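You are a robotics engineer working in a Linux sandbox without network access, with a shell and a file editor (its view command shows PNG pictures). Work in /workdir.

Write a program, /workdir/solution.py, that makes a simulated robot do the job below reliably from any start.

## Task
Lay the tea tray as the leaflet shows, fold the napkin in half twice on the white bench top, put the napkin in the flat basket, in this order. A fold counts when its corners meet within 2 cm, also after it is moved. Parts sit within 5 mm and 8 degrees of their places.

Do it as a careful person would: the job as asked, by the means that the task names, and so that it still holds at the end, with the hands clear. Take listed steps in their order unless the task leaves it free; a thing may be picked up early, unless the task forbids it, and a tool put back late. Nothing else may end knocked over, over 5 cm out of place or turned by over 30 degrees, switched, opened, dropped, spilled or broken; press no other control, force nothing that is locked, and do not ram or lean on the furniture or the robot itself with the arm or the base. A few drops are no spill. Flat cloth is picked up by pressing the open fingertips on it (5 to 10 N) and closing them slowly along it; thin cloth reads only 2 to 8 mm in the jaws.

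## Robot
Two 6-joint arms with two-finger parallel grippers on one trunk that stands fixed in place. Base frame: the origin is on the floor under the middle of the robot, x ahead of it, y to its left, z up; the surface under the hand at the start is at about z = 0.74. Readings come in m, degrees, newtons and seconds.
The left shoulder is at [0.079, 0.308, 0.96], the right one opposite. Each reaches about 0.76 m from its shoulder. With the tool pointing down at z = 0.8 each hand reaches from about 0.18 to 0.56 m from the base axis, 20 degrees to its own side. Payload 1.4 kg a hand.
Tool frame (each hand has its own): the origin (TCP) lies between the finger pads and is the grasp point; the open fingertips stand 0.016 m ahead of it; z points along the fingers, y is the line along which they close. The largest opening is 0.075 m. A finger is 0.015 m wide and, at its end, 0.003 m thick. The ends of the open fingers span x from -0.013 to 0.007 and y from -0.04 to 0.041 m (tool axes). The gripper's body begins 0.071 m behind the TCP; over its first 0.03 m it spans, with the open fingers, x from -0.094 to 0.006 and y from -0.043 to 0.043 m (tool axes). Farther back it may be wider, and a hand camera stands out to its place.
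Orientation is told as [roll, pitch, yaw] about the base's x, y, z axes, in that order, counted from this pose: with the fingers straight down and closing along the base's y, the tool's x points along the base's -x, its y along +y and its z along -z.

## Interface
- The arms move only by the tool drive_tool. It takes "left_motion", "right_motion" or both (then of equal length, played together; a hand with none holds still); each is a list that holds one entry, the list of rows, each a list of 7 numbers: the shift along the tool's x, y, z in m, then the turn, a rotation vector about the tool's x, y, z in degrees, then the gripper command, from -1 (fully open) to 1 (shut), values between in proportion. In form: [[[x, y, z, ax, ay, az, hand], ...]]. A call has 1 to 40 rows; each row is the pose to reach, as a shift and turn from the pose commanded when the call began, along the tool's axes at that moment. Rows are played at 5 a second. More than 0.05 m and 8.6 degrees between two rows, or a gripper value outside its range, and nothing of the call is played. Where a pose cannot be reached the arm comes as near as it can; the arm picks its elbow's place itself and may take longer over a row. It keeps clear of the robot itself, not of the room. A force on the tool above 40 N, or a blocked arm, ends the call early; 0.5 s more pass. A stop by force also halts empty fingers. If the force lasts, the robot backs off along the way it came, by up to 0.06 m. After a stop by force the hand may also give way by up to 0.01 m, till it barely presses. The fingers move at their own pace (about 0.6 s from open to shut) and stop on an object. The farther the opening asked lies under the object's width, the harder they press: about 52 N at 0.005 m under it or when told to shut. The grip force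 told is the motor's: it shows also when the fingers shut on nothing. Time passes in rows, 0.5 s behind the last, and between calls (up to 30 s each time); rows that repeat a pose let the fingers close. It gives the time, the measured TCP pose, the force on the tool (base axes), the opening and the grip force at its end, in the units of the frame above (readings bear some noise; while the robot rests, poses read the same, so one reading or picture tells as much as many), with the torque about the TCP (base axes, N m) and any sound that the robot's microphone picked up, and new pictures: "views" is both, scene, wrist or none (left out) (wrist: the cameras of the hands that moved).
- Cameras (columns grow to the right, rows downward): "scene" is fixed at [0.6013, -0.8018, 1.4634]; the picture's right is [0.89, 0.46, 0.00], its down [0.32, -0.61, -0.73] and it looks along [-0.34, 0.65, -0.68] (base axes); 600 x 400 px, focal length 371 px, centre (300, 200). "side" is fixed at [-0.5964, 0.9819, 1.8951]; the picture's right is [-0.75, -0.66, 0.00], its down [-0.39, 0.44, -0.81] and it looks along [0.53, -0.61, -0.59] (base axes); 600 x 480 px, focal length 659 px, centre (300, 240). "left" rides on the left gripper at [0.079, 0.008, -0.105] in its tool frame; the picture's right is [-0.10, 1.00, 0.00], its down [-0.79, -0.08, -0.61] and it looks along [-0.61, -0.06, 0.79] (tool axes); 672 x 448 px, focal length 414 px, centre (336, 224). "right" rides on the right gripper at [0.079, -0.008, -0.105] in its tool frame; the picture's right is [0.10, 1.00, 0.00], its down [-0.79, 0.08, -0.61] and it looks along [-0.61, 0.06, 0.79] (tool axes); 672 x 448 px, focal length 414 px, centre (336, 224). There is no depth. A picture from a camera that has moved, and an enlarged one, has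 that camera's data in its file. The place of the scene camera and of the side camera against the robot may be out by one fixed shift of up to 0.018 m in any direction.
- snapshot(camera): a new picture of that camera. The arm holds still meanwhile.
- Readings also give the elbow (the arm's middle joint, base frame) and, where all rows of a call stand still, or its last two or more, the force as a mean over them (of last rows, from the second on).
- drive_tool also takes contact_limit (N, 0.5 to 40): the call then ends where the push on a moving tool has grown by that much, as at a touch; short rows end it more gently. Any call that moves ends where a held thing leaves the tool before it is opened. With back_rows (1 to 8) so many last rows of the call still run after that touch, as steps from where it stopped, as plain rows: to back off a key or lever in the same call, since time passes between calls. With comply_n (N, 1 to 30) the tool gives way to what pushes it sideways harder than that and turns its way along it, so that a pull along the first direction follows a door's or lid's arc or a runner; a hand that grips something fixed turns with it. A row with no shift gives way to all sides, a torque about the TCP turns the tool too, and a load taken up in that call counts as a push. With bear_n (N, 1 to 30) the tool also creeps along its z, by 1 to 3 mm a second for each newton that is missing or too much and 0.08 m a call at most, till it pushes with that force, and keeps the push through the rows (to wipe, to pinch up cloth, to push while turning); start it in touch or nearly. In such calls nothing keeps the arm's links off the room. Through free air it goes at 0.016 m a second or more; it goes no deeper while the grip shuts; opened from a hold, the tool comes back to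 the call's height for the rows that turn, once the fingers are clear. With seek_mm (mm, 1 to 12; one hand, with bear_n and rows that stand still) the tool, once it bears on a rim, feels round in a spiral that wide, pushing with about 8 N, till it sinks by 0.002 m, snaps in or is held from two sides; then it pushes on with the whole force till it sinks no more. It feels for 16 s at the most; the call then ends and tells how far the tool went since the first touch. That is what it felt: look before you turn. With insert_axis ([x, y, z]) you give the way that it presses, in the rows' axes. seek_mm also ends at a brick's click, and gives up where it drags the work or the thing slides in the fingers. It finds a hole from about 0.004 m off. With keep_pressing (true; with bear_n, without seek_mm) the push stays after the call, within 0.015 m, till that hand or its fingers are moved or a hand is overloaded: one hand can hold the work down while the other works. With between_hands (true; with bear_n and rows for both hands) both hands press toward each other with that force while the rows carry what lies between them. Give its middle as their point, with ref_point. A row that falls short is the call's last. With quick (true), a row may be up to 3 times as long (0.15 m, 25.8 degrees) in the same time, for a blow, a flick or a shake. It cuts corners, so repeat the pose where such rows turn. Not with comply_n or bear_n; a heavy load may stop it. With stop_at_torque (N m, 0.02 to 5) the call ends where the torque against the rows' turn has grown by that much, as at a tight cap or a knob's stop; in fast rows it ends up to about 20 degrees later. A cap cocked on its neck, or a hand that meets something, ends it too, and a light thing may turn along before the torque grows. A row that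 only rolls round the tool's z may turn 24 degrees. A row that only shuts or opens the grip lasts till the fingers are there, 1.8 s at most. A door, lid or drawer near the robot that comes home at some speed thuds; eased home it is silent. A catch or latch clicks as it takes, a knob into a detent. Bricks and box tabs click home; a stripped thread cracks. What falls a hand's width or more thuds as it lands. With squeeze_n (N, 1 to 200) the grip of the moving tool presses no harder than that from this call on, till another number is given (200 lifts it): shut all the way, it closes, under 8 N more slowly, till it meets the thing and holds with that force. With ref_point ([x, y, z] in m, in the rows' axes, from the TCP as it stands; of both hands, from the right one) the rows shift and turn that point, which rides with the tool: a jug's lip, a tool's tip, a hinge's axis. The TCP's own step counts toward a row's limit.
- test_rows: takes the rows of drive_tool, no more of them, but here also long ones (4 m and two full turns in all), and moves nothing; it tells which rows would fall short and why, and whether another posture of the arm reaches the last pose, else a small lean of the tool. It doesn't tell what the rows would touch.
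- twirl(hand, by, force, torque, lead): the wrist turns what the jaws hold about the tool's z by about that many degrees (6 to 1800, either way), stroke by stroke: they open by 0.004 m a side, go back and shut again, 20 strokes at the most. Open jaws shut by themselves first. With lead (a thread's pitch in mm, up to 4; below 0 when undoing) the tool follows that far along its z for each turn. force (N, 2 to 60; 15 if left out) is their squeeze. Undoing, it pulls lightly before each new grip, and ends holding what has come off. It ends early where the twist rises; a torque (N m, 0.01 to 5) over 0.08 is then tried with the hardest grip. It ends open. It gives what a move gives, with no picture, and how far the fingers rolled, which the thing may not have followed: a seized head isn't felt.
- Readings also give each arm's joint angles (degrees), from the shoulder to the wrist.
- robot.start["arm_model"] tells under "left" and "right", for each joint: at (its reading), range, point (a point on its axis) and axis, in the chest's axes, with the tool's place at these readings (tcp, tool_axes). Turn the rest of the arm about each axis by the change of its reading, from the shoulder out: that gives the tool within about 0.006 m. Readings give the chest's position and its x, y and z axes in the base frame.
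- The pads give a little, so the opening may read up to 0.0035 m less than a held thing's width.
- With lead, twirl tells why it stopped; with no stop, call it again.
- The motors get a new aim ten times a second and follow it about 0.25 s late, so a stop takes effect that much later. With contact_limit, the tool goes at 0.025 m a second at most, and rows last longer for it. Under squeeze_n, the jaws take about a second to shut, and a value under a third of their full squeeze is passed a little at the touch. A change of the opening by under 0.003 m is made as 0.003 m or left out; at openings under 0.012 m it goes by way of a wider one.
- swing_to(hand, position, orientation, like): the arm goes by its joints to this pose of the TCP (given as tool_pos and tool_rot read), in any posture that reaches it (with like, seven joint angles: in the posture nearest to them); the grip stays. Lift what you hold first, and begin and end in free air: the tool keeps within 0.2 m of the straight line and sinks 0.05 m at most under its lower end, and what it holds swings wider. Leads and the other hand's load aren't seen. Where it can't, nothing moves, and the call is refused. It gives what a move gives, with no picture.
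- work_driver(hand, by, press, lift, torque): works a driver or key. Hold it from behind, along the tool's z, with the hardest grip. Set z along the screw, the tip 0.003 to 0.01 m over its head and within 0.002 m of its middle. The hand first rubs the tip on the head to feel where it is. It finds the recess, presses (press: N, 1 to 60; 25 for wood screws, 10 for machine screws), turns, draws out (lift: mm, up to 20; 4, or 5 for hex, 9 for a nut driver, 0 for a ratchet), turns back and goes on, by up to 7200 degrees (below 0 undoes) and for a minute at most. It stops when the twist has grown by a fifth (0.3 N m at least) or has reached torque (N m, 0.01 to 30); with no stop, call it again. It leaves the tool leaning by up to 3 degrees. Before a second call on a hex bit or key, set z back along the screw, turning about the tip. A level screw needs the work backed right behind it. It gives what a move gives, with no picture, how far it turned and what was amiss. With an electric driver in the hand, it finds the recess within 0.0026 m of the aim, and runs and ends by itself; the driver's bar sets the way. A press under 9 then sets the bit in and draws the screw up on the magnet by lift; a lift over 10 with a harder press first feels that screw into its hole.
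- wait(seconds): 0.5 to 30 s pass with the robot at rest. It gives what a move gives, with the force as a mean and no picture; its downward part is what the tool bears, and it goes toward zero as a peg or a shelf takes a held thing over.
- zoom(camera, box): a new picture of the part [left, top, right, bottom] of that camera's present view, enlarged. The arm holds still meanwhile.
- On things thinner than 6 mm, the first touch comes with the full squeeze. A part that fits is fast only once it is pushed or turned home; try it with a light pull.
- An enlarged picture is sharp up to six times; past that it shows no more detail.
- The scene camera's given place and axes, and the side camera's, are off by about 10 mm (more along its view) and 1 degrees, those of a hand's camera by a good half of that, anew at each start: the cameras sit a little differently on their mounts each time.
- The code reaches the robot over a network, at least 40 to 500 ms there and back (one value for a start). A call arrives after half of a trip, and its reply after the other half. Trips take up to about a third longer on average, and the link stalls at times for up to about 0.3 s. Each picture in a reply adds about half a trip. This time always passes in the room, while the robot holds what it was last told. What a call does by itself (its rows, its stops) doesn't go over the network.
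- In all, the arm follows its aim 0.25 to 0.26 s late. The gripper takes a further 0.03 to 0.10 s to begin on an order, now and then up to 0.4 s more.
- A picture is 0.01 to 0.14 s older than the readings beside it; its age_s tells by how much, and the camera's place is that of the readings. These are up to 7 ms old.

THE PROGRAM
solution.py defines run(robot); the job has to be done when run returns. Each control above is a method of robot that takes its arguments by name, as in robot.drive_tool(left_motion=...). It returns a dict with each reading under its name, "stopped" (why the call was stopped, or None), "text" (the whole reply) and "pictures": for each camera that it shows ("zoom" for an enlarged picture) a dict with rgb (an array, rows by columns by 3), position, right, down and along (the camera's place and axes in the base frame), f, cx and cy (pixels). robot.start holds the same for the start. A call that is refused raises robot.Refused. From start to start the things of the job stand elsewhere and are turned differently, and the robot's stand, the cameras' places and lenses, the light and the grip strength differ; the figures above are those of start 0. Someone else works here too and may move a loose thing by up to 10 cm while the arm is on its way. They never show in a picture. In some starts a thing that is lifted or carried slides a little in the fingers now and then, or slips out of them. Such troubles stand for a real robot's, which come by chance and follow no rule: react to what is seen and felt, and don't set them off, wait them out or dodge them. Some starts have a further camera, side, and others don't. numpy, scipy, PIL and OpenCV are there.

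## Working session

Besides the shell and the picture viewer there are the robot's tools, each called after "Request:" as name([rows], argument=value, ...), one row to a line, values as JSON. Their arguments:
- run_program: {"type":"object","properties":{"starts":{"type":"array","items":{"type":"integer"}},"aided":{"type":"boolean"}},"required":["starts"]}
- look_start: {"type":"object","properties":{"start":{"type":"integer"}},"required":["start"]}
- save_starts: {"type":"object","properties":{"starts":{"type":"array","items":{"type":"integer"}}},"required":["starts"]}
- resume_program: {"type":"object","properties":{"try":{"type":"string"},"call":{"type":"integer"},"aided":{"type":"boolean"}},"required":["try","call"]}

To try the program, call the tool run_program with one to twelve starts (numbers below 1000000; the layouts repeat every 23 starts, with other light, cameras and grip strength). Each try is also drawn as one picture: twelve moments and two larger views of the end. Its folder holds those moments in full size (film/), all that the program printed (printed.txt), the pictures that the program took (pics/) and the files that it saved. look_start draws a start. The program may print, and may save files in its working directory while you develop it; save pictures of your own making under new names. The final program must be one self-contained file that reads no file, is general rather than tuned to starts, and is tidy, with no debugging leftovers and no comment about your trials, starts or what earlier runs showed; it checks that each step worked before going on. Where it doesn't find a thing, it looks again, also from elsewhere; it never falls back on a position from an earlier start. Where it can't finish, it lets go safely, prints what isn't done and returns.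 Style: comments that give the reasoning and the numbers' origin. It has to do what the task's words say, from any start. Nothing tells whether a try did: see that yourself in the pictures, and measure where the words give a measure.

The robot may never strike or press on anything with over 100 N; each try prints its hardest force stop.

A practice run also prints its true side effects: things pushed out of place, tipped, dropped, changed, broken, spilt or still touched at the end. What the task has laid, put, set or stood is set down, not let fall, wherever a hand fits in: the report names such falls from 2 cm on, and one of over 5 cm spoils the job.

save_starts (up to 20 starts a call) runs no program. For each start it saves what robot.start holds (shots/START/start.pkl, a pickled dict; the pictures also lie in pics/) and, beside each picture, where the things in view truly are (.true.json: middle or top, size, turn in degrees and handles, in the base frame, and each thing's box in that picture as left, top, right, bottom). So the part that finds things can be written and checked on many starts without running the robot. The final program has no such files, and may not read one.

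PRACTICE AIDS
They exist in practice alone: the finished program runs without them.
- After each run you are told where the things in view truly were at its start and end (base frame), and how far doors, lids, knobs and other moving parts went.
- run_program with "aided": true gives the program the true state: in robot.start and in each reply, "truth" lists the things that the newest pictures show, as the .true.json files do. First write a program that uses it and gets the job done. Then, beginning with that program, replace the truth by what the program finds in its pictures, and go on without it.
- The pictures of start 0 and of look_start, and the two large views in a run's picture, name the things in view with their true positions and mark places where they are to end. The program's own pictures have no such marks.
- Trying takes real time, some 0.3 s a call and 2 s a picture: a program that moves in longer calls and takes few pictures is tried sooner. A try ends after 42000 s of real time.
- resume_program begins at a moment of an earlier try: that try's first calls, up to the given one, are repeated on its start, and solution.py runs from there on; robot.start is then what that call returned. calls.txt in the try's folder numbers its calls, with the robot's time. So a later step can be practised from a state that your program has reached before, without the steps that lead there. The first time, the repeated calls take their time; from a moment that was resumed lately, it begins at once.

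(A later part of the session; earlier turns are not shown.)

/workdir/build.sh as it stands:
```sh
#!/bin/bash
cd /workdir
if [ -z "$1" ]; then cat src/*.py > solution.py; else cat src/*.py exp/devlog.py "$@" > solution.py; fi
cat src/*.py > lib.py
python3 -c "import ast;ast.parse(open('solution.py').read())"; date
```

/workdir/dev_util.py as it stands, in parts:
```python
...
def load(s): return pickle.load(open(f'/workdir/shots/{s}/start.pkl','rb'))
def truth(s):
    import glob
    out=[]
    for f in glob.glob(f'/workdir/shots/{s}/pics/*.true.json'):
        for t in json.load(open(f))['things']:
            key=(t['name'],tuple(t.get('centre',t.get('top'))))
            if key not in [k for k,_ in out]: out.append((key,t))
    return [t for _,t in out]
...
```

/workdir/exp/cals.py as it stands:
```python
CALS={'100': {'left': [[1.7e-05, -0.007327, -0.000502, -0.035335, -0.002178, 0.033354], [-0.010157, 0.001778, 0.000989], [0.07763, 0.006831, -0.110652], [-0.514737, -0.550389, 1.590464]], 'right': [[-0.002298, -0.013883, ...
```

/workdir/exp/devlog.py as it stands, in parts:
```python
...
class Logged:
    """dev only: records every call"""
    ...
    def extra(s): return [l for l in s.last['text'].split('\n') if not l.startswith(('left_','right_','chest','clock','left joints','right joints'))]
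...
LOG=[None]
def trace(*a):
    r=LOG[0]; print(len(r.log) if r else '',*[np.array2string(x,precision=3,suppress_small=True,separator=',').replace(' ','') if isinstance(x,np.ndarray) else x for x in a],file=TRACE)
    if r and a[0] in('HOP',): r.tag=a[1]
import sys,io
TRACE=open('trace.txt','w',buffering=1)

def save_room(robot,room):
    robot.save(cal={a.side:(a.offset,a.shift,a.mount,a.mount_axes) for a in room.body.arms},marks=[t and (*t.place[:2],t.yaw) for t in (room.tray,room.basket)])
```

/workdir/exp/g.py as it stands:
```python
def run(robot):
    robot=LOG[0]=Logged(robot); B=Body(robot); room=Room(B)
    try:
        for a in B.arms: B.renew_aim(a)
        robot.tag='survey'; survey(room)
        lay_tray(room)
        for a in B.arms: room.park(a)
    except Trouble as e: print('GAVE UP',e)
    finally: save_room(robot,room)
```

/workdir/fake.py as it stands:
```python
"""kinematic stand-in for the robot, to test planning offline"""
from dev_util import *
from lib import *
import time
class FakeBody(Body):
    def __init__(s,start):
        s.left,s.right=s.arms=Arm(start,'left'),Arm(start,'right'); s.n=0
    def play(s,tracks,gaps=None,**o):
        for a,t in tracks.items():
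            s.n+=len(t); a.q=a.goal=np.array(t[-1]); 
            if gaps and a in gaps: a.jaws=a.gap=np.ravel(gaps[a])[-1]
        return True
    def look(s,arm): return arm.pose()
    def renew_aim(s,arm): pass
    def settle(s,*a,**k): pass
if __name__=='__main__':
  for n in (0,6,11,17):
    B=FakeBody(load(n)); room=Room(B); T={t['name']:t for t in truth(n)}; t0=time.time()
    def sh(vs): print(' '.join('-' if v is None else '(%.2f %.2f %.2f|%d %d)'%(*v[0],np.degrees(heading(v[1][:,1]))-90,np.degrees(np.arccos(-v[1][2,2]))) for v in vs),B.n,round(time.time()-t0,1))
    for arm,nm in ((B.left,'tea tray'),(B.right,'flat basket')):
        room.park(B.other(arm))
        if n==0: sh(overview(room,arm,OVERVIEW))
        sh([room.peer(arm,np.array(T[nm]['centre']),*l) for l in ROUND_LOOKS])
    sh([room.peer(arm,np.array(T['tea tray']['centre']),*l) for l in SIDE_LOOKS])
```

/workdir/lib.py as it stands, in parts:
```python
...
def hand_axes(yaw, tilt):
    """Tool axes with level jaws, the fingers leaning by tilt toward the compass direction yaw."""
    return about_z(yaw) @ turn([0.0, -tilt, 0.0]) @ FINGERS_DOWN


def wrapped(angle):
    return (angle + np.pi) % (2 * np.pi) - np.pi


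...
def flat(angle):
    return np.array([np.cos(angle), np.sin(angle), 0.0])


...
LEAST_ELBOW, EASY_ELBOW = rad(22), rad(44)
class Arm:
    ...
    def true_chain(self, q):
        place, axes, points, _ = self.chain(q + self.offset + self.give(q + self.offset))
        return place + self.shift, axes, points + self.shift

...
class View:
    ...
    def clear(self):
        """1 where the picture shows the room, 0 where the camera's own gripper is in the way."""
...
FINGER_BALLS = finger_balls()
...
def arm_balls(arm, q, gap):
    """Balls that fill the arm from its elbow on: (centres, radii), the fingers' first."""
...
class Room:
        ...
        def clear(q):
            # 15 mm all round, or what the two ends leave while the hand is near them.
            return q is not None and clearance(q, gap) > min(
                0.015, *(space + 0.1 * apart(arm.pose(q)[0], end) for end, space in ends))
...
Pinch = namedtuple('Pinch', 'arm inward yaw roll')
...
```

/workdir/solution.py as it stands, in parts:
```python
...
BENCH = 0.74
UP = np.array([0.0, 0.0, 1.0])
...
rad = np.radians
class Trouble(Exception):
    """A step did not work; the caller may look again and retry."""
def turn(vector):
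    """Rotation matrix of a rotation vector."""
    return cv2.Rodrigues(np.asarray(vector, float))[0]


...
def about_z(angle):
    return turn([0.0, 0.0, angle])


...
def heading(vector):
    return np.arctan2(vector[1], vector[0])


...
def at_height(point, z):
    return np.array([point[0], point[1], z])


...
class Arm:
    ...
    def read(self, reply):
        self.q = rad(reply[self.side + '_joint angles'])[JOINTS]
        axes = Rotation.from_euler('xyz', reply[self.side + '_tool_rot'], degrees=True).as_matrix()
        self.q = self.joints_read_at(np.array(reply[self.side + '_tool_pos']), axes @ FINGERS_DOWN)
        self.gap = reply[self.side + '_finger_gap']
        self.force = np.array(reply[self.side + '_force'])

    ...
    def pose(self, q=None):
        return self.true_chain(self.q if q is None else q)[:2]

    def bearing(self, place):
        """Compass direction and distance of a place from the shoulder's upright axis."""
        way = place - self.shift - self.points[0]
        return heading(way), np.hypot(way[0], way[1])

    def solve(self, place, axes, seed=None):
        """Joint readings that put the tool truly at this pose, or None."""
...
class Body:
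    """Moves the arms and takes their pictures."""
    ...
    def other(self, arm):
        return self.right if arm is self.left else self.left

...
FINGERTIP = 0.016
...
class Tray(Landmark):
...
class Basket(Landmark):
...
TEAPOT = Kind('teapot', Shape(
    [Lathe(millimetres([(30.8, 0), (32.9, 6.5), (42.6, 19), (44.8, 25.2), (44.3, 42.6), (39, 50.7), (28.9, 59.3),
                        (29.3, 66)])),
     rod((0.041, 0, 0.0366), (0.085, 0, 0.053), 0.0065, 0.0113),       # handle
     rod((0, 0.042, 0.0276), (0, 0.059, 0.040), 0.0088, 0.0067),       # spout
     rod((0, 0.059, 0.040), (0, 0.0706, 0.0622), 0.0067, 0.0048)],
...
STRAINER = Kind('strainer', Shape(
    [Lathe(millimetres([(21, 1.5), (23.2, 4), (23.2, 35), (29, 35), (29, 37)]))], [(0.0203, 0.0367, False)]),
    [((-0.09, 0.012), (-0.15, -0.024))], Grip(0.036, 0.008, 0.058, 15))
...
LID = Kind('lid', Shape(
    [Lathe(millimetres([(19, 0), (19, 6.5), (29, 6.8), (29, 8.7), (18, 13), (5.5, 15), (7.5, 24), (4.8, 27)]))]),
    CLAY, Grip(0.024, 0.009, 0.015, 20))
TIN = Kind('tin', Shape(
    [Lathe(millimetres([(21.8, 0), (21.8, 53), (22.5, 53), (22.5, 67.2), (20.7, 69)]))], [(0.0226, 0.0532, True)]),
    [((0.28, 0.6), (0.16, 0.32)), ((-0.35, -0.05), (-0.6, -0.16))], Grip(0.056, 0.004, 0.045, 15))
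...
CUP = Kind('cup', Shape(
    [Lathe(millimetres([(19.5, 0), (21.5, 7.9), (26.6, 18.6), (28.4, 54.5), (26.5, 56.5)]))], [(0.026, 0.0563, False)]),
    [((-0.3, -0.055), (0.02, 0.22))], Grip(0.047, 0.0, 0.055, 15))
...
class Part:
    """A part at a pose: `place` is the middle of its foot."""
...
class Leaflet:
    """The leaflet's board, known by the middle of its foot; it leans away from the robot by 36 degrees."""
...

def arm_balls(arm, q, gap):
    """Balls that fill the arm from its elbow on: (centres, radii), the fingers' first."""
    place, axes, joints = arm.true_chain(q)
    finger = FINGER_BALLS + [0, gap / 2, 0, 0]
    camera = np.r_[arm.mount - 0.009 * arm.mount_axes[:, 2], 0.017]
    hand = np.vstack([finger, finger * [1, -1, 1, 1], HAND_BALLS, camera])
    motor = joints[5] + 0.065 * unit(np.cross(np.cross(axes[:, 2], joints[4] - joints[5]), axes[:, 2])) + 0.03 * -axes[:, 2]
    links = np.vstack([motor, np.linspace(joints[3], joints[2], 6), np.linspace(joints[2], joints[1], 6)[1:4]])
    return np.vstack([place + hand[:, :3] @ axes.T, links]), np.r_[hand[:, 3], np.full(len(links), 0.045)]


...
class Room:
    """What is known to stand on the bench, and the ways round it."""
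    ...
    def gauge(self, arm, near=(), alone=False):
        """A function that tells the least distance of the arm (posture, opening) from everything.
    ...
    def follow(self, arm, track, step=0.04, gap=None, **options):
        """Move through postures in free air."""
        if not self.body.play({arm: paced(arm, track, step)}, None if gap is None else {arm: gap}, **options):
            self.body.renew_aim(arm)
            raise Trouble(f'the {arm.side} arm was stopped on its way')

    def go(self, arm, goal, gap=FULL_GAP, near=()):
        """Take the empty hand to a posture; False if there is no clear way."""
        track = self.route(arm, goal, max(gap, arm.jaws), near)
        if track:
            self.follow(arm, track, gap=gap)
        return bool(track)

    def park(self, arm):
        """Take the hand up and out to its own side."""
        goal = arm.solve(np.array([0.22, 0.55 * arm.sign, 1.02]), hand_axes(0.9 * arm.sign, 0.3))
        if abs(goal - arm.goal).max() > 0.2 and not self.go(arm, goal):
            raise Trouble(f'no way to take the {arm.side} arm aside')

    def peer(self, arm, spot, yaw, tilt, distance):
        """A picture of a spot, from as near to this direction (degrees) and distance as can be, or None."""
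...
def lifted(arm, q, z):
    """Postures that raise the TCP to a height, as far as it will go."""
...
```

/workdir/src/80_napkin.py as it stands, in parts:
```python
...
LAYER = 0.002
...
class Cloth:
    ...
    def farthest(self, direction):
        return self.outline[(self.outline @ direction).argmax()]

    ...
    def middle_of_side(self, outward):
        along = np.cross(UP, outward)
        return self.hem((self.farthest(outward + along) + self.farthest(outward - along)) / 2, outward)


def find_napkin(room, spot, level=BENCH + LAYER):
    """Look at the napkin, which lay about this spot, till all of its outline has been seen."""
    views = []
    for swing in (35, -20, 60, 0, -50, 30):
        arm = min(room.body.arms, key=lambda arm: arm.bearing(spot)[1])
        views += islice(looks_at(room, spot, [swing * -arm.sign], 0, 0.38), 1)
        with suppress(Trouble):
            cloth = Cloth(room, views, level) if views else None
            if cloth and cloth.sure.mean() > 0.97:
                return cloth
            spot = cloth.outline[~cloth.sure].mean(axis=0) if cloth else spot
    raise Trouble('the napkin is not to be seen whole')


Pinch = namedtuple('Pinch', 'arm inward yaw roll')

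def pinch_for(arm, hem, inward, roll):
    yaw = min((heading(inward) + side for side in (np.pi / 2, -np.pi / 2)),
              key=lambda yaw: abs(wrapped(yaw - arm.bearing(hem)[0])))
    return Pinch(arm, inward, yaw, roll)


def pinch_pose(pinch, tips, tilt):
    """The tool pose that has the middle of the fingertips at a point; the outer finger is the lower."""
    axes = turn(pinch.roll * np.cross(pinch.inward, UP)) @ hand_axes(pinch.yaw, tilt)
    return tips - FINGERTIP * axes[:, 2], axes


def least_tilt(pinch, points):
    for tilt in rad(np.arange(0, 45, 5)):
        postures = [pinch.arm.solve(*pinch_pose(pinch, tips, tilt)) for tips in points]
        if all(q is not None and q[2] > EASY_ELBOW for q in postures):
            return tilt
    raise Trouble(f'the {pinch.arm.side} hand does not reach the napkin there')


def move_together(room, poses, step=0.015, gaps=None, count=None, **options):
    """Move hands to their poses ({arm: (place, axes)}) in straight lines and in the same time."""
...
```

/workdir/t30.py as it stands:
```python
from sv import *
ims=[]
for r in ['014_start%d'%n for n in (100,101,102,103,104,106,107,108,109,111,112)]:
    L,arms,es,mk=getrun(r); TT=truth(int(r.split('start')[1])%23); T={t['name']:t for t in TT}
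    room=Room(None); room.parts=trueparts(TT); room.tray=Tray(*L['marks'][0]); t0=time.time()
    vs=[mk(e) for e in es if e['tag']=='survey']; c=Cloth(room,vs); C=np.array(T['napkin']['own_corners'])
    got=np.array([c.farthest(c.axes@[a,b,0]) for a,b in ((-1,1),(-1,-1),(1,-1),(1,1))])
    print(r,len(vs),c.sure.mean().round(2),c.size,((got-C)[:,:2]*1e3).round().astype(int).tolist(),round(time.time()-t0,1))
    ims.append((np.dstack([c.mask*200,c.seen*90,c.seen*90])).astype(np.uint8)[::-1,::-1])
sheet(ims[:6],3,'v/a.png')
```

```bash
cd /workdir && python3 - <<'EOF'
s=open('src/80_napkin.py').read()
a=s.index("        along = np.cross(UP, outward)\n        return self.hem((self.far"); b=s.index("def find_napkin")
s=s[:a]+'''        """The point of a side that lies halfway between the two hems that meet it."""
        along = np.cross(UP, outward)
        ends = [self.hem(self.farthest(outward + way) - 0.018 * outward, way) for way in (along, -along)]
        return self.hem((ends[0] + ends[1]) / 2, outward)


'''+s[b:]
open('src/80_napkin.py','w').write(s)
EOF
cat >> t30.py <<'EOF'
EOF
python3 - <<'EOF'
s=open('/workdir/t30.py').read()
s=s.replace("((got-C)[:,:2]*1e3).round().astype(int).tolist()","[((c.middle_of_side(sg*c.axes[:,1])-C[ix].mean(0))[:2]*1e3).round().astype(int).tolist() for sg,ix in ((1,[0,3]),(-1,[1,2]))]")
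open('/workdir/t30.py','w').write(s)
EOF
./build.sh; python3 t30.py
cat > exp/nap.py <<'EOF'
import os
def setup(robot):
    robot=LOG[0]=Logged(robot); B=Body(robot); room=Room(B); n=os.getcwd().split('start')[-1]; c=CALS[n]
    for a in B.arms:
        o,sh,m,r=map(np.array,c[a.side]); a.offset,a.shift,a.mount,a.mount_axes=o,sh,m,turn(r); B.renew_aim(a)
    room.tray,room.basket=Tray(*c['marks'][0]),Basket(*c['marks'][1]); room.unknown=0; room.leaflet=Leaflet([.69,0,BENCH],0.,1.)
    K={'small cup':CUP,'tea tin':TIN,'tea strainer':STRAINER,'teapot lid':LID,'clay teapot':TEAPOT}
    for t in robot.start['truth']:
        if t['name'] in K:
            p=at_height(t['centre'],BENCH); R=about_z(rad(t['yaw']))
            room.parts.append(Part(K[t['name']],p-R@[.022,.0145,0]*(t['name']=='clay teapot'),R))
    return robot,room,n
def nap(robot,label=''):
    for t in robot.last.get('truth',[]):
        if t['name']=='napkin':
            C=np.array(t['own_corners']); d=lambda i,j:((C[i]-C[j])*1e3).round().astype(int)[:2].tolist()
            if label: trace('NAP',label,'c',t['centre'],'top',t['top_z'],'open',t['lies_open'],'x-pairs',d(3,0),d(2,1),'y-pairs',d(0,1),d(3,2),'max %d'%(cdist(C,C).max()*1e3),C[0])
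            return C
def shot(robot,at,half=55):
    p=robot.start['pictures']['scene']; l=np.array([p['right'],p['down'],p['along']])@(at-p['position']); u=np.array([p['cx'],p['cy']])+p['f']*l[:2]/l[2]
    robot.zoom(camera='scene',box=[int(u[0]-1.5*half),int(u[1]-half),int(u[0]+1.5*half),int(u[1]+half)])
EOF
cat > exp/h.py <<'EOF'
def grab(room,robot,pinches,hems,tilts,inset,out,depth,ridge=False):
    B=room.body; gap=inset+out; tips={}
    for p,hem,tilt in zip(pinches,hems,tilts):
        t=at_height(hem+p.inward*(inset-gap/2),BENCH+gap/2*np.sin(p.roll)) if not ridge else at_height(hem,BENCH+LAYER)
        q=p.arm.solve(*pinch_pose(p,t+.05*UP,tilt))
        if q is None or not room.go(p.arm,q,gap): raise Trouble('no way to hover')
        tips[p.arm]=t; trace('hover',p.arm.side,t,np.degrees(tilt).round(),'clear',round(room.gauge(p.arm)(p.arm.solve(*pinch_pose(p,t,tilt)),gap),3))
    def poses(dz,shift=0): return {p.arm:pinch_pose(p,tips[p.arm]+dz*UP+shift*p.inward,tilt) for p,tilt in zip(pinches,tilts)}
    arms=[p.arm for p in pinches]
    move_together(room,poses(.008),.012); B.settle(arms,.001,3)
    move_together(room,poses(-depth),.004); B.play({a:[a.goal]*2 for a in arms})
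    def rep(s): trace(s,*[x for p in pinches for x in (p.arm.side[0],((p.arm.pose()[0]+FINGERTIP*p.arm.pose()[1][:,2]-tips[p.arm])*1e3).round(1),p.arm.force,p.arm.gap)])
    rep('press')
    gs=np.r_[np.arange(gap-.004,0.001,-.004),0]; sh=0 if ridge else gap/2
    ok=move_together(room,poses(-depth,sh),count=len(gs),gaps={a:gs for a in arms},squeeze_n=200)
    if not ok: trace('stopped',robot.extra())
    B.play({a:[a.goal]*2 for a in arms},{a:0 for a in arms}); rep('shut')
    for a in arms: B.look(a)
    return [at_height(tips[p.arm]+sh*p.inward,BENCH) for p in pinches]
def path(room,robot,pinches,pts,step=.015):
    """pts: list of lists of tips"""
    for ts in pts:
        if not move_together(room,{p.arm:pinch_pose(p,t,least_tilt(p,[t])) for p,t in zip(pinches,ts)},step): trace('stopped',robot.extra()); [room.body.renew_aim(p.arm) for p in pinches]
def letgo(room,robot,pinches,gap=.02):
    B=room.body; arms=[p.arm for p in pinches]; trace('held',[a.gap for a in arms],[a.pose()[0].round(3).tolist() for a in arms])
    B.play({a:[a.goal]*3 for a in arms},{a:gap for a in arms})
    move_together(room,{a:(a.pose(a.goal)[0]+.05*UP,a.pose(a.goal)[1]) for a in arms},.012)
    for a in arms: B.look(a)
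def halve(room,robot,cloth,way,start,roll,inset,out,depth,drag,ridge=False):
    B=room.body; way=max((s*cloth.axes[:,i] for s in(1,-1) for i in(0,1)),key=lambda w:w@way); across=np.cross(UP,way)
    sides=[across,-across]; hems=[cloth.middle_of_side(s) for s in sides]
    arms=min((B.arms,B.arms[::-1]),key=lambda arms:max(a.bearing(h)[1] for a,h in zip(arms,hems)))
    if ridge:
        hems=[h-s*.014 for h,s in zip(hems,sides)]; pinches=[pinch_for(a,h,way,0) for a,h in zip(arms,hems)]
    else: pinches=[pinch_for(a,h,-s,rad(roll)) for a,h,s in zip(arms,hems,sides)]
    for a in B.arms: room.follow(a,lifted(a,a.goal,.9))
    room.park(arms[1])
    g=grab(room,robot,pinches,hems,[least_tilt(p,[h,h+.05*UP]) for p,h in zip(pinches,hems)],inset,out,depth,ridge)
    mid=(g[0]+g[1])/2; s0=(start-mid)@way*way if start is not None else -.03*way
    path(room,robot,pinches,[[t+.17*UP for t in g]]); shot(robot,mid+.08*UP); nap(robot,'hanging')
    path(room,robot,pinches,[[t+.17*UP+s0 for t in g],[t+s0+(.17+drag)*way+.008*UP for t in g]])
    shot(robot,mid+s0+.09*way); letgo(room,robot,pinches)
    return mid+s0+(.09+drag)*way
def flap(room,robot,cloth,way,roll,inset,out,depth):
    B=room.body; way=max((s*cloth.axes[:,i] for s in(1,-1) for i in(0,1)),key=lambda w:w@way)
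    hem,far=cloth.middle_of_side(-way),cloth.middle_of_side(way); arm=min(B.arms,key=lambda a:max(a.bearing(h)[1] for h in(hem,far)))
    room.park(B.other(arm)); p=pinch_for(arm,hem,way,rad(roll))
    g=grab(room,robot,[p],[hem],[least_tilt(p,[hem,hem+.05*UP])],inset,out,depth)[0]; end=far-way*inset*.7
    path(room,robot,[p],[[g+(end-g)*t+h*UP] for t,h in((.1,.06),(.3,.10),(.5,.115))]); shot(robot,(g+end)/2+.05*UP)
    path(room,robot,[p],[[g+(end-g)*t+h*UP] for t,h in((.7,.10),(.9,.06),(1,.012))]); shot(robot,(g+end)/2); letgo(room,robot,[p])
    return end-.07*way
def basket(room,robot,cloth,side,roll,inset,out,depth):
    B=room.body; arm=B.right; side=max((s*cloth.axes[:,i] for s in(1,-1) for i in(0,1)),key=lambda w:w@side)
    room.park(B.left); hem=cloth.middle_of_side(side); p=pinch_for(arm,hem,-side,rad(roll))
    g=grab(room,robot,[p],[hem],[least_tilt(p,[hem,hem+.05*UP])],inset,out,depth)[0]
    path(room,robot,[p],[[g+.06*UP-.02*side],[g+.17*UP-.05*side]]); shot(robot,g+.08*UP); nap(robot,'hanging')
    way=max((s*room.basket.axes[:,i] for s in(1,-1) for i in(0,1)),key=lambda w:-w[1]); b=room.basket.place
    p=p._replace(yaw=heading(way)+np.pi/2,roll=0)
    path(room,robot,[p],[[b-.12*way+.19*UP]],.025); path(room,robot,[p],[[b+.062*way+.02*UP]]); shot(robot,b,40); letgo(room,robot,[p])
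def run(robot):
    robot,room,n=setup(robot); B=room.body
    #        f1: roll inset out depth drag ridge | f2: kind roll inset | b: roll inset
    V={'100':(3,.020,.010,.006,.02,0,'c',8,.022,14,.025),'101':(3,.016,.008,.006,.02,0,'c',8,.022,14,.025),'102':(4,.020,.010,.009,.02,0,'c',5,.022,9,.025),
       '103':(0,.020,.014,.008,.02,1,'c',11,.022,18,.025),'104':(6,.020,.010,.006,.02,0,'f',8,.022,14,.03),'106':(4,.025,.010,.004,.0,0,'c',8,.027,10,.03),
       '107':(4,.020,.010,.006,.0,0,'f',8,.022,14,.025),'108':(0,.026,.014,.008,.02,1,'f',6,.022,10,.02),'109':(4,.020,.008,.006,.02,0,'c',8,.018,14,.025),
       '111':(5,.014,.010,.006,.02,0,'c',8,.022,20,.025),'112':(4,.020,.010,.006,.02,0,'c',8,.022,14,.025),'2':(8,.020,.010,.006,.02,0,'c',14,.022,14,.025)}[n]
    try:
        C=nap(robot,'start'); robot.tag='f1'; cloth=find_napkin(room,at_height(C.mean(0),BENCH))
        at=halve(room,robot,cloth,np.array([1.,0,0]),np.array([.28,0,0]),*V[:6]); nap(robot,'FOLD1')
        robot.tag='f2'; cloth=find_napkin(room,at); trace('size',cloth.size,cloth.middle); way=np.array([0,-np.sign(at[1]),0])
        if V[6]=='c': at=halve(room,robot,cloth,way,None,V[7],V[8],.01,.006,.0)
        else: at=flap(room,robot,cloth,way,V[7],V[8],.01,.006); way=-way
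        nap(robot,'FOLD2'); robot.tag='b'; cloth=find_napkin(room,at); trace('size',cloth.size,cloth.middle)
        basket(room,robot,cloth,way,V[9],V[10],.012,.006); nap(robot,'BASKET')
        room.peer(B.right,room.basket.place,30,0,.3)
    except Trouble as e: print('GAVE UP',e); trace('GAVE UP',e)
    finally: save_room(robot,room)
EOF
./build.sh exp/g.py >/dev/null; cat src/*.py exp/devlog.py exp/cals.py exp/nap.py exp/h.py > solution.py
cat > t31.py <<'EOF'
# dry run of the napkin experiment with a kinematic stand-in
import sys,os; from fake import *
src=open('solution.py').read().replace("open('trace.txt','w',buffering=1)","open('/dev/null' if len(sys.argv)<3 else '/dev/stdout','w',buffering=1)")
G={}; exec(src,G)
class FB(G['Body']):
    def __init__(s,r): s.left,s.right=s.arms=G['Arm'](r.start,'left'),G['Arm'](r.start,'right'); s.n=0; s.worst=1
    def play(s,tracks,gaps=None,**o):
        n=len(next(iter(tracks.values()))); s.n+=n+3
        for i in range(n):
            for a,t in tracks.items(): a.q=a.goal=np.array(t[i])
            (c,r),(c2,r2)=(G['arm_balls'](a,a.q,.02) for a in s.arms); s.worst=min(s.worst,(cdist(c,c2)-r[:,None]-r2).min())
        for a in tracks:
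            if gaps and a in gaps: a.jaws=a.gap=np.ravel(gaps[a])[-1]
        return True
    def look(s,arm): return arm.pose()
    def renew_aim(s,arm): pass
    def settle(s,*a,**k): pass
G['Body']=FB; G['shot']=lambda *a:None; G['save_room']=lambda r,room: print(' rows',room.body.n,'arms apart',round(room.body.worst,3))
def fake_find(room,spot,level=0):
    k=fake_find.k; fake_find.k+=1; c=G['Cloth'].__new__(G['Cloth']); h=np.array([(.152,.152),(.078,.15),(.078,.078)][k]); t=np.linspace(-1,1,100)
    sq=np.vstack([np.c_[t,0*t+s][:,::w] for s in(-1,1) for w in(-1,1)])*h; c.middle=at_height(spot,BENCH); c.axes=np.eye(3); c.size=2*h; c.outline=np.insert(sq+spot[:2],2,BENCH,axis=1); return c
G['find_napkin']=fake_find
for n in (sys.argv[1].split(',')):
    class R: start=dict(load(int(n)%23),truth=truth(int(n)%23)); Refused=Exception
    fake_find.k=0; G['os'].getcwd=lambda:'start'+n; print(n,end=' '); G['run'](R)
EOF
python3 t31.py 100,101,102,103,104,106,107,108,109,111,112,2
```

```text
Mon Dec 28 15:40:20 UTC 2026
014_start100 25 1.0 [0.305 0.309] [[4, -4], [-4, -5]] 1.8
014_start101 37 1.0 [0.309 0.306] [[3, -7], [0, -7]] 2.4
014_start102 25 1.0 [0.313 0.304] [[3, -9], [-3, -3]] 1.9
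014_start103 37 1.0 [0.307 0.304] [[2, -13], [0, -7]] 2.3
014_start104 25 1.0 [0.312 0.304] [[3, -4], [-2, -4]] 1.6
014_start106 25 1.0 [0.314 0.308] [[2, -7], [-1, -7]] 1.5
014_start107 25 0.96 [0.313 0.306] [[2, -8], [-9, -6]] 1.9
014_start108 25 1.0 [0.312 0.307] [[1, -7], [-5, -3]] 1.3
014_start109 25 1.0 [0.307 0.306] [[2, -8], [-3, -8]] 1.7
014_start111 25 1.0 [0.313 0.307] [[3, -8], [-6, -3]] 1.3
014_start112 25 0.96 [0.311 0.306] [[2, -6], [-4, -7]] 1.4
100 GAVE UP no way to hover
 rows 189 arms apart 0.125
101  rows 460 arms apart -0.04
102  rows 459 arms apart -0.033
103 GAVE UP no way to hover
 rows 209 arms apart 0.008
104  rows 380 arms apart 0.154
106  rows 468 arms apart -0.05
107  rows 421 arms apart 0.136
108  rows 420 arms apart 0.012
109  rows 455 arms apart -0.041
111  rows 468 arms apart -0.041
112  rows 464 arms apart -0.045
2 GAVE UP no way to hover
 rows 203 arms apart 0.165
```

```bash
cd /workdir && cat > t32.py <<'EOF'
from fake import *
B=FakeBody(load(0)); L,R=B.arms
nf=2*len(FINGER_BALLS); names=['fing']*nf+['body']*9+['wrist']*3+['rod']*4+['cam','motor']+['fore']*6+['upper']*3
def sep(qs):
    (c,r),(c2,r2)=(arm_balls(a,q,.03) for a,q in zip(B.arms,qs)); D=cdist(c,c2)-r[:,None]-r2; i,j=np.unravel_index(D.argmin(),D.shape); return round(D.min(),3),names[i],names[j]
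print('joint points',L.true_chain(L.solve(np.array([.4,.3,.76]),hand_axes(0,0)))[2].round(3))
for ang in (0,20,35,50,70,90):
  for cy in (0,-.15):
    out=[]
    for z in (.742,.91):
      for dy in (0,.12):
        m=np.array([.38,cy,z])+dy*flat(rad(90-ang))*(1 if cy<0 else -1); u=flat(rad(-ang))  # from left hand to right hand
        ps=[pinch_for(a,m+s*.056*u,-s*u,rad(8)) for a,s in ((L,-1),(R,1))]
        try:
            ts=[least_tilt(p,[m+s*.056*u]) for p,s in zip(ps,(-1,1))]
            qs=[p.arm.solve(*pinch_pose(p,m+s*.056*u,t)) for p,s,t in zip(ps,(-1,1),ts)]
            out.append((sep(qs),np.degrees(ts).round().tolist()))
        except Trouble as e: out.append('X')
    print(ang,cy,*out)
EOF
python3 t32.py; grep -o '"arm_model.*' /dev/null; python3 - <<'EOF'
from dev_util import *
s=load(0); print({k:np.round(v,3).tolist() for k,v in s['arm_model']['left'].items() if k!='note'})
EOF
```

```text
joint points [[0.06  0.3   0.919]
 [0.08  0.3   0.96 ]
 [0.25  0.3   1.162]
 [0.444 0.3   1.   ]
 [0.483 0.3   0.926]
 [0.444 0.3   0.891]]
0 0 ((np.float64(-0.014), 'fore', 'fore'), [0.0, 10.0]) ((np.float64(-0.003), 'fore', 'fore'), [0.0, 0.0]) ((np.float64(-0.027), 'motor', 'fore'), [0.0, 25.0]) ((np.float64(-0.038), 'motor', 'fore'), [15.0, 10.0])
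0 -0.15 ((np.float64(0.001), 'fore', 'fore'), [10.0, 0.0]) ((np.float64(-0.02), 'fore', 'fore'), [0.0, 5.0]) ((np.float64(-0.041), 'motor', 'fore'), [20.0, 5.0]) ((np.float64(-0.031), 'motor', 'fore'), [0.0, 20.0])
20 0 ((np.float64(0.023), 'fore', 'fore'), [0.0, 5.0]) ((np.float64(0.032), 'fore', 'fore'), [0.0, 0.0]) ((np.float64(-0.012), 'motor', 'fore'), [0.0, 15.0]) ((np.float64(-0.016), 'fore', 'fore'), [0.0, 0.0])
20 -0.15 ((np.float64(0.016), 'fore', 'fore'), [0.0, 0.0]) ((np.float64(0.016), 'fore', 'fore'), [0.0, 10.0]) ((np.float64(-0.037), 'motor', 'fore'), [15.0, 0.0]) ((np.float64(-0.018), 'motor', 'fore'), [0.0, 20.0])
35 0 ((np.float64(0.03), 'motor', 'fore'), [0.0, 0.0]) ((np.float64(0.045), 'body', 'body'), [0.0, 0.0]) ((np.float64(0.002), 'motor', 'fore'), [0.0, 10.0]) ((np.float64(0.009), 'motor', 'fore'), [0.0, 0.0])
35 -0.15 ((np.float64(0.036), 'fore', 'fore'), [0.0, 0.0]) ((np.float64(0.025), 'motor', 'fore'), [0.0, 10.0]) ((np.float64(-0.018), 'motor', 'fore'), [10.0, 0.0]) ((np.float64(0.004), 'motor', 'fore'), [0.0, 20.0])
50 0 ((np.float64(0.016), 'motor', 'wrist'), [0.0, 0.0]) ((np.float64(0.045), 'body', 'body'), [0.0, 0.0]) ((np.float64(0.02), 'motor', 'wrist'), [0.0, 5.0]) ((np.float64(0.032), 'motor', 'fore'), [0.0, 0.0])
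50 -0.15 ((np.float64(0.045), 'body', 'body'), [0.0, 0.0]) ((np.float64(0.019), 'motor', 'wrist'), [0.0, 5.0]) ((np.float64(0.002), 'motor', 'fore'), [0.0, 0.0]) ((np.float64(0.021), 'motor', 'body'), [0.0, 20.0])
70 0 ((np.float64(0.011), 'motor', 'motor'), [0.0, 0.0]) ((np.float64(0.003), 'motor', 'motor'), [0.0, 0.0]) ((np.float64(0.01), 'motor', 'motor'), [0.0, 0.0]) ((np.float64(0.003), 'motor', 'motor'), [0.0, 0.0])
70 -0.15 ((np.float64(0.02), 'motor', 'wrist'), [0.0, 0.0]) ((np.float64(0.026), 'motor', 'wrist'), [10.0, 5.0]) ((np.float64(0.018), 'motor', 'wrist'), [5.0, 0.0]) ((np.float64(0.025), 'motor', 'wrist'), [30.0, 15.0])
90 0 ((np.float64(0.005), 'motor', 'motor'), [0.0, 0.0]) ((np.float64(-0.015), 'motor', 'motor'), [0.0, 0.0]) ((np.float64(0.005), 'motor', 'motor'), [0.0, 0.0]) ((np.float64(-0.015), 'motor', 'motor'), [0.0, 0.0])
90 -0.15 ((np.float64(0.015), 'motor', 'motor'), [0.0, 0.0]) ((np.float64(0.045), 'motor', 'wrist'), [25.0, 0.0]) ((np.float64(0.032), 'motor', 'wrist'), [15.0, 0.0]) ((np.float64(0.049), 'body', 'body'), [40.0, 5.0])Traceback (most recent call last):
  File "<stdin>", line 2, in <module>
    return _wrapfunc(a, 'round', decimals=decimals, out=out)
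    return _wrapit(obj, method, *args, **kwds)
    result = getattr(arr, method)(*args, **kwds)
numpy._core._exceptions._UFuncOutputCastingError: Cannot cast ufunc 'multiply' output from dtype('float64') to dtype('bool') with casting rule 'same_kind'
```

View /workdir/start0/pics/000_scene.png

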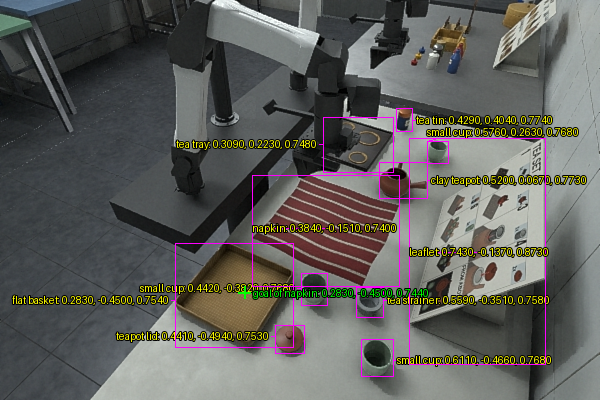

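```bash
cd /workdir && cat > t32.py <<'EOF'
from fake import *
B=FakeBody(load(0)); L,R=B.arms
nf=2*len(FINGER_BALLS); names=['fing']*nf+['body']*9+['wrist']*3+['rod']*4+['cam','motor']+['fore']*6+['upper']*3
def sep(d):
    (c,r),(c2,r2)=(arm_balls(a,d[a],.03) for a in B.arms); D=cdist(c,c2)-r[:,None]-r2; return D.min()
for cy in (0.1,0,-.07,-.15):
  for near,far in ((L,R),(R,L)):
    for lean in (8,20,32):
      out=[]
      for z,dy in ((.742,0),(.91,0),(.75,.15),(.75,-.15)):
        m=np.array([.38,cy+dy,z]); u=flat(0); d={}; ts=[]
        try:
            for a,s,roll in ((near,-1,lean),(far,1,8)):
                p=Pinch(a,-s*u,-a.sign*np.pi/2,rad(roll)); t=least_tilt(p,[m+s*.056*u]); ts.append(int(np.degrees(t)+.5))
                d[a]=a.solve(*pinch_pose(p,m+s*.056*u,t))
            out.append('%4d %-8s'%(sep(d)*1e3,ts))
        except Trouble as e: out.append('   X         ')
      print('%5.2f'%cy,near.side[0],'%2d'%lean,*out)
EOF
python3 t32.py
```

```text
 0.10 l  8   13 [0, 30]    -6 [0, 40]     X           -31 [0, 0]  
 0.10 l 20   31 [0, 30]     9 [0, 40]     X            -2 [0, 0]  
 0.10 l 32   61 [0, 30]    33 [0, 40]     X            28 [0, 0]  
 0.10 r  8   -9 [0, 0]    -37 [10, 10]   34 [30, 0]    10 [0, 20] 
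 0.10 r 20   14 [0, 0]    -34 [0, 10]    45 [25, 0]    30 [0, 20] 
 0.10 r 32   28 [0, 0]    -31 [0, 10]    30 [20, 0]    56 [0, 20] 
 0.00 l  8  -13 [0, 10]   -27 [0, 25]     7 [0, 40]    -1 [10, 0] 
 0.00 l 20   21 [0, 10]   -19 [0, 25]    32 [0, 40]    18 [5, 0]  
 0.00 l 32   55 [0, 10]    -4 [0, 25]    61 [0, 40]    11 [0, 0]  
 0.00 r  8  -14 [0, 10]   -27 [0, 25]    -1 [10, 0]     7 [0, 40] 
 0.00 r 20   21 [0, 10]   -19 [0, 25]    18 [5, 0]     32 [0, 40] 
 0.00 r 32   55 [0, 10]    -4 [0, 25]    10 [0, 0]     61 [0, 40] 
-0.07 l  8  -20 [0, 0]    -37 [0, 15]    10 [0, 25]    30 [25, 0] 
-0.07 l 20    6 [0, 0]    -27 [0, 15]    30 [0, 25]    40 [20, 0] 
-0.07 l 32   30 [0, 0]    -19 [0, 15]    53 [0, 25]    29 [15, 0] 
-0.07 r  8   15 [0, 25]   -17 [0, 35]   -20 [0, 0]      X         
-0.07 r 20   35 [0, 25]     1 [0, 35]     5 [0, 0]      X         
-0.07 r 32   60 [0, 25]    20 [0, 35]    26 [0, 0]      X         
-0.15 l  8    1 [10, 0]   -41 [20, 5]   -15 [0, 10]     X         
-0.15 l 20   22 [5, 0]    -35 [15, 5]    19 [0, 10]    61 [40, 0] 
-0.15 l 32   15 [0, 0]    -33 [5, 5]     52 [0, 10]    44 [35, 0] 
-0.15 r  8    8 [0, 40]     X           -15 [0, 10]     X         
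-0.15 r 20   32 [0, 40]     X            19 [0, 10]     X         
-0.15 r 32   62 [0, 40]     X            52 [0, 10]     X         
```

```bash
cd /workdir && python3 - <<'EOF'
s=open('src/80_napkin.py').read()
a=s.index("Pinch = namedtuple")
s=s[:a]+'''class Pinch(namedtuple('Pinch', 'arm tips yaw side tilt roll')):
    """A hand at the cloth's hem, known by the middle of its fingertips.

    The cloth lies to the left (side 1) or right (-1) of the hand's yaw; `roll` lowers the outer finger.
    """

    @property
    def inward(self):
        return flat(self.yaw + self.side * np.pi / 2)

    def shifted(self, by):
        return self._replace(tips=self.tips + by)

    def posture(self, seed=None):
        axes = turn(self.roll * np.cross(self.inward, UP)) @ hand_axes(self.yaw, self.tilt)
        return self.arm.solve(self.tips - FINGERTIP * axes[:, 2], axes, seed)


def pinch_at(arm, tips, inward, roll):
    side = min((1, -1), key=lambda side: abs(wrapped(heading(inward) - side * np.pi / 2 - arm.bearing(tips)[0])))
    return Pinch(arm, tips, heading(inward) - side * np.pi / 2, side, 0.0, roll)


def leaned(room, pinches, rolls=None, gap=0.0):
    """These pinches with the leans, nearest to their own, at which they are in easy reach and keep clear."""
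    choices = []
    for pinch in pinches:
        clearance, found = room.gauge(pinch.arm, alone=True), []
        for tilt, roll in product(rad(np.arange(0, 41, 8)), [pinch.roll] if rolls is None else rolls):
            option = pinch._replace(tilt=tilt, roll=roll)
            q = option.posture()
            if q is not None and q[2] > EASY_ELBOW and clearance(q, gap) > 0.003:
                cost = np.hypot(tilt - pinch.tilt, roll - pinch.roll) + 0.5 * np.hypot(tilt, roll - 0.15)
                found.append((cost + 4 * max(0, abs(q[5]) - 1.85), option, arm_balls(pinch.arm, q, gap)))
        choices.append(found)
    best, least = None, np.inf
    for pair in sorted(product(*choices), key=lambda pair: sum(choice[0] for choice in pair)):
        costs, options, balls = zip(*pair)
        if sum(costs) > least:
            break
        space = between(*balls) if len(balls) > 1 else 1.0
        if space > 0.012 and sum(costs) + 25 * max(0, 0.04 - space) < least:
            best, least = options, sum(costs) + 25 * max(0, 0.04 - space)
    if not best:
        raise Trouble('the hands do not reach the napkin there')
    return best


def between(one, other):
    """The least distance between two sets of balls."""
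    return (cdist(one[0], other[0]) - one[1][:, None] - other[1]).min()


def move_pinches(room, stages, step=0.015, gaps=None, count=None, **options):
    """Move the hands together through stages, each a pinch for every hand; the first is where they are."""
    tracks = {pinch.arm: [pinch.arm.goal] for pinch in stages[0]}
    for before, after in zip(stages, stages[1:]):
        rows = count or 1 + int(max(max(np.linalg.norm(b.tips - a.tips) / step,
                                        np.linalg.norm([b.yaw - a.yaw, b.tilt - a.tilt, b.roll - a.roll]) / rad(5))
                                    for a, b in zip(before, after)))
        for (a, b), t in product(zip(before, after), np.arange(1, rows + 1) / rows):
            pinch = Pinch(a.arm, *(x + t * (y - x) for x, y in zip(a[1:], b[1:])))
            tracks[a.arm].append(pinch.posture(tracks[a.arm][-1]))
            if tracks[a.arm][-1] is None:
                raise Trouble(f'the {a.arm.side} arm does not reach that far')
    return room.body.play({arm: track[1:] for arm, track in tracks.items()}, gaps, **options)


AIR_ROLLS = rad([-16, -6, 4, 14, 24])


def drape(room, pinches, marks):
    """Stages that take the line between the fingertips through marks: (its middle, its turn from now)."""
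    middle = np.mean([pinch.tips for pinch in pinches], axis=0)
    stages, last = [tuple(pinches)], (middle, 0.0)
    for mark in marks:
        count = 1 + int(max(np.linalg.norm(mark[0] - last[0]) / 0.1, abs(mark[1] - last[1]) / 0.5))
        for t in np.arange(1, count + 1) / count:
            place, angle = (x + t * (y - x) for x, y in zip(last, mark))
            stages.append(leaned(room, [now._replace(tips=place + about_z(angle) @ (first.tips - middle), yaw=first.yaw + angle)
                                        for first, now in zip(pinches, stages[-1])], AIR_ROLLS))
        last = mark
    return stages
'''
open('src/80_napkin.py','w').write(s)
EOF
./build.sh; cat > t32.py <<'EOF'
from fake import *
import sys
def sep(st): return between(*[arm_balls(p.arm,p.posture(),0) for p in st])
def desc(stages): return 'sep%d tilt%d roll%d..%d j6 %d'%(min(map(sep,stages))*1e3,max(np.degrees(p.tilt) for s in stages for p in s),min(np.degrees(p.roll) for s in stages for p in s),max(np.degrees(p.roll) for s in stages for p in s),max(abs(np.degrees(p.posture()[5])) for s in stages for p in s))
B=FakeBody(load(0)); L,R=B.arms; room=Room(B); room.unknown=0; room.leaflet=Leaflet([.69,0,BENCH],0.,1.)
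for cy in (0.1,0.04,0,-.05,-.10,-.16):
  for th in (45,55,-45,-55):
    o='%5.2f %3d'%(cy,th); t0=time.time()
    try:
        m=np.array([.38,cy,BENCH+.002]); ps=leaned(room,[pinch_at(a,m+a.sign*.132*flat(np.pi/2),-a.sign*flat(np.pi/2),rad(4)) for a in B.arms])
        w=flat(rad(th)); c=np.array([.41,cy,BENCH])
        st=drape(room,ps,[(m+.17*UP,0),(c-.11*w+.17*UP,rad(th)),(c+.076*w+.008*UP,rad(th))]); o+=' | '+desc(st)
        u=w*np.sign(th); m=c+.004*UP
        ps=leaned(room,[pinch_at(a,m+a.sign*.054*u,-a.sign*u,rad(8)) for a in B.arms],gap=.03); o+=' | '+desc([ps])
        back=np.pi/2-heading(u); y=np.clip(-.05,cy-.05,cy+.05)
        st=drape(room,ps,[(m+.17*UP,0),(np.array([.28,y,BENCH+.17]),back),(np.array([.45,y,BENCH+.01]),back)]); o+=' | '+desc(st)
    except Trouble as e: o+=' !!'
    print(o,round(time.time()-t0,1))
EOF
python3 t32.py
```

```text
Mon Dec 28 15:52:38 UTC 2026
 0.10  45 | sep135 tilt32 roll-6..4 j6 80 | sep36 tilt0 roll8..8 j6 80 !! 1.8
 0.10  55 | sep120 tilt40 roll-6..4 j6 96 | sep17 tilt8 roll8..8 j6 77 | sep17 tilt8 roll8..24 j6 77 3.9
 0.10 -45 | sep99 tilt16 roll4..4 j6 104 | sep37 tilt32 roll8..8 j6 64 | sep37 tilt32 roll4..14 j6 64 3.8
 0.10 -55 | sep44 tilt16 roll-6..4 j6 115 | sep43 tilt32 roll8..8 j6 53 | sep43 tilt32 roll4..14 j6 56 2.1
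 0.04  45 | sep129 tilt24 roll-6..4 j6 90 | sep14 tilt8 roll8..8 j6 82 | sep14 tilt16 roll8..14 j6 82 3.3
 0.04  55 | sep121 tilt32 roll4..4 j6 104 | sep13 tilt0 roll8..8 j6 71 | sep13 tilt16 roll8..14 j6 71 2.2
 0.04 -45 | sep117 tilt16 roll-6..4 j6 99 | sep19 tilt8 roll8..8 j6 73 | sep19 tilt24 roll8..14 j6 73 2.0
 0.04 -55 | sep86 tilt24 roll4..4 j6 113 | sep38 tilt32 roll8..8 j6 61 | sep38 tilt32 roll4..14 j6 61 2.2
 0.00  45 | sep92 tilt16 roll-16..4 j6 95 | sep17 tilt8 roll8..8 j6 78 | sep17 tilt16 roll8..14 j6 78 2.5
 0.00  55 | sep96 tilt24 roll-6..4 j6 109 | sep16 tilt0 roll8..8 j6 66 | sep16 tilt8 roll8..14 j6 66 3.4
 0.00 -45 | sep92 tilt16 roll-16..4 j6 95 | sep17 tilt8 roll8..8 j6 78 | sep17 tilt16 roll8..14 j6 78 2.2
 0.00 -55 | sep96 tilt24 roll-6..4 j6 109 | sep16 tilt0 roll8..8 j6 66 | sep16 tilt8 roll8..24 j6 66 3.5
-0.05  45 | sep115 tilt16 roll-6..4 j6 100 | sep18 tilt8 roll8..8 j6 71 | sep18 tilt24 roll8..14 j6 71 2.9
-0.05  55 | sep83 tilt24 roll4..4 j6 113 | sep38 tilt32 roll8..8 j6 60 | sep38 tilt32 roll4..14 j6 60 2.0
-0.05 -45 | sep135 tilt32 roll4..4 j6 89 | sep31 tilt0 roll8..8 j6 84 !! 1.9
-0.05 -55 | sep123 tilt32 roll-6..4 j6 103 | sep13 tilt0 roll8..8 j6 72 | sep13 tilt8 roll8..24 j6 72 2.1
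-0.10  45 | sep99 tilt16 roll4..4 j6 104 | sep37 tilt32 roll8..8 j6 64 | sep37 tilt32 roll4..14 j6 64 1.9
-0.10  55 | sep44 tilt16 roll-6..4 j6 115 | sep43 tilt32 roll8..8 j6 53 | sep43 tilt32 roll4..14 j6 56 1.9
-0.10 -45 | sep135 tilt32 roll-6..4 j6 80 | sep37 tilt0 roll8..8 j6 80 !! 1.6
-0.10 -55 | sep120 tilt40 roll-6..4 j6 96 | sep17 tilt8 roll8..8 j6 77 | sep17 tilt8 roll8..24 j6 77 2.5
-0.16  45 | sep52 tilt8 roll-6..4 j6 108 | sep44 tilt32 roll8..8 j6 54 | sep44 tilt32 roll4..14 j6 61 2.4
-0.16  55 !! 0.6
-0.16 -45 | sep138 tilt40 roll-16..4 j6 67 | sep37 tilt0 roll8..8 j6 76 !! 2.3
-0.16 -55 !! 1.8
```

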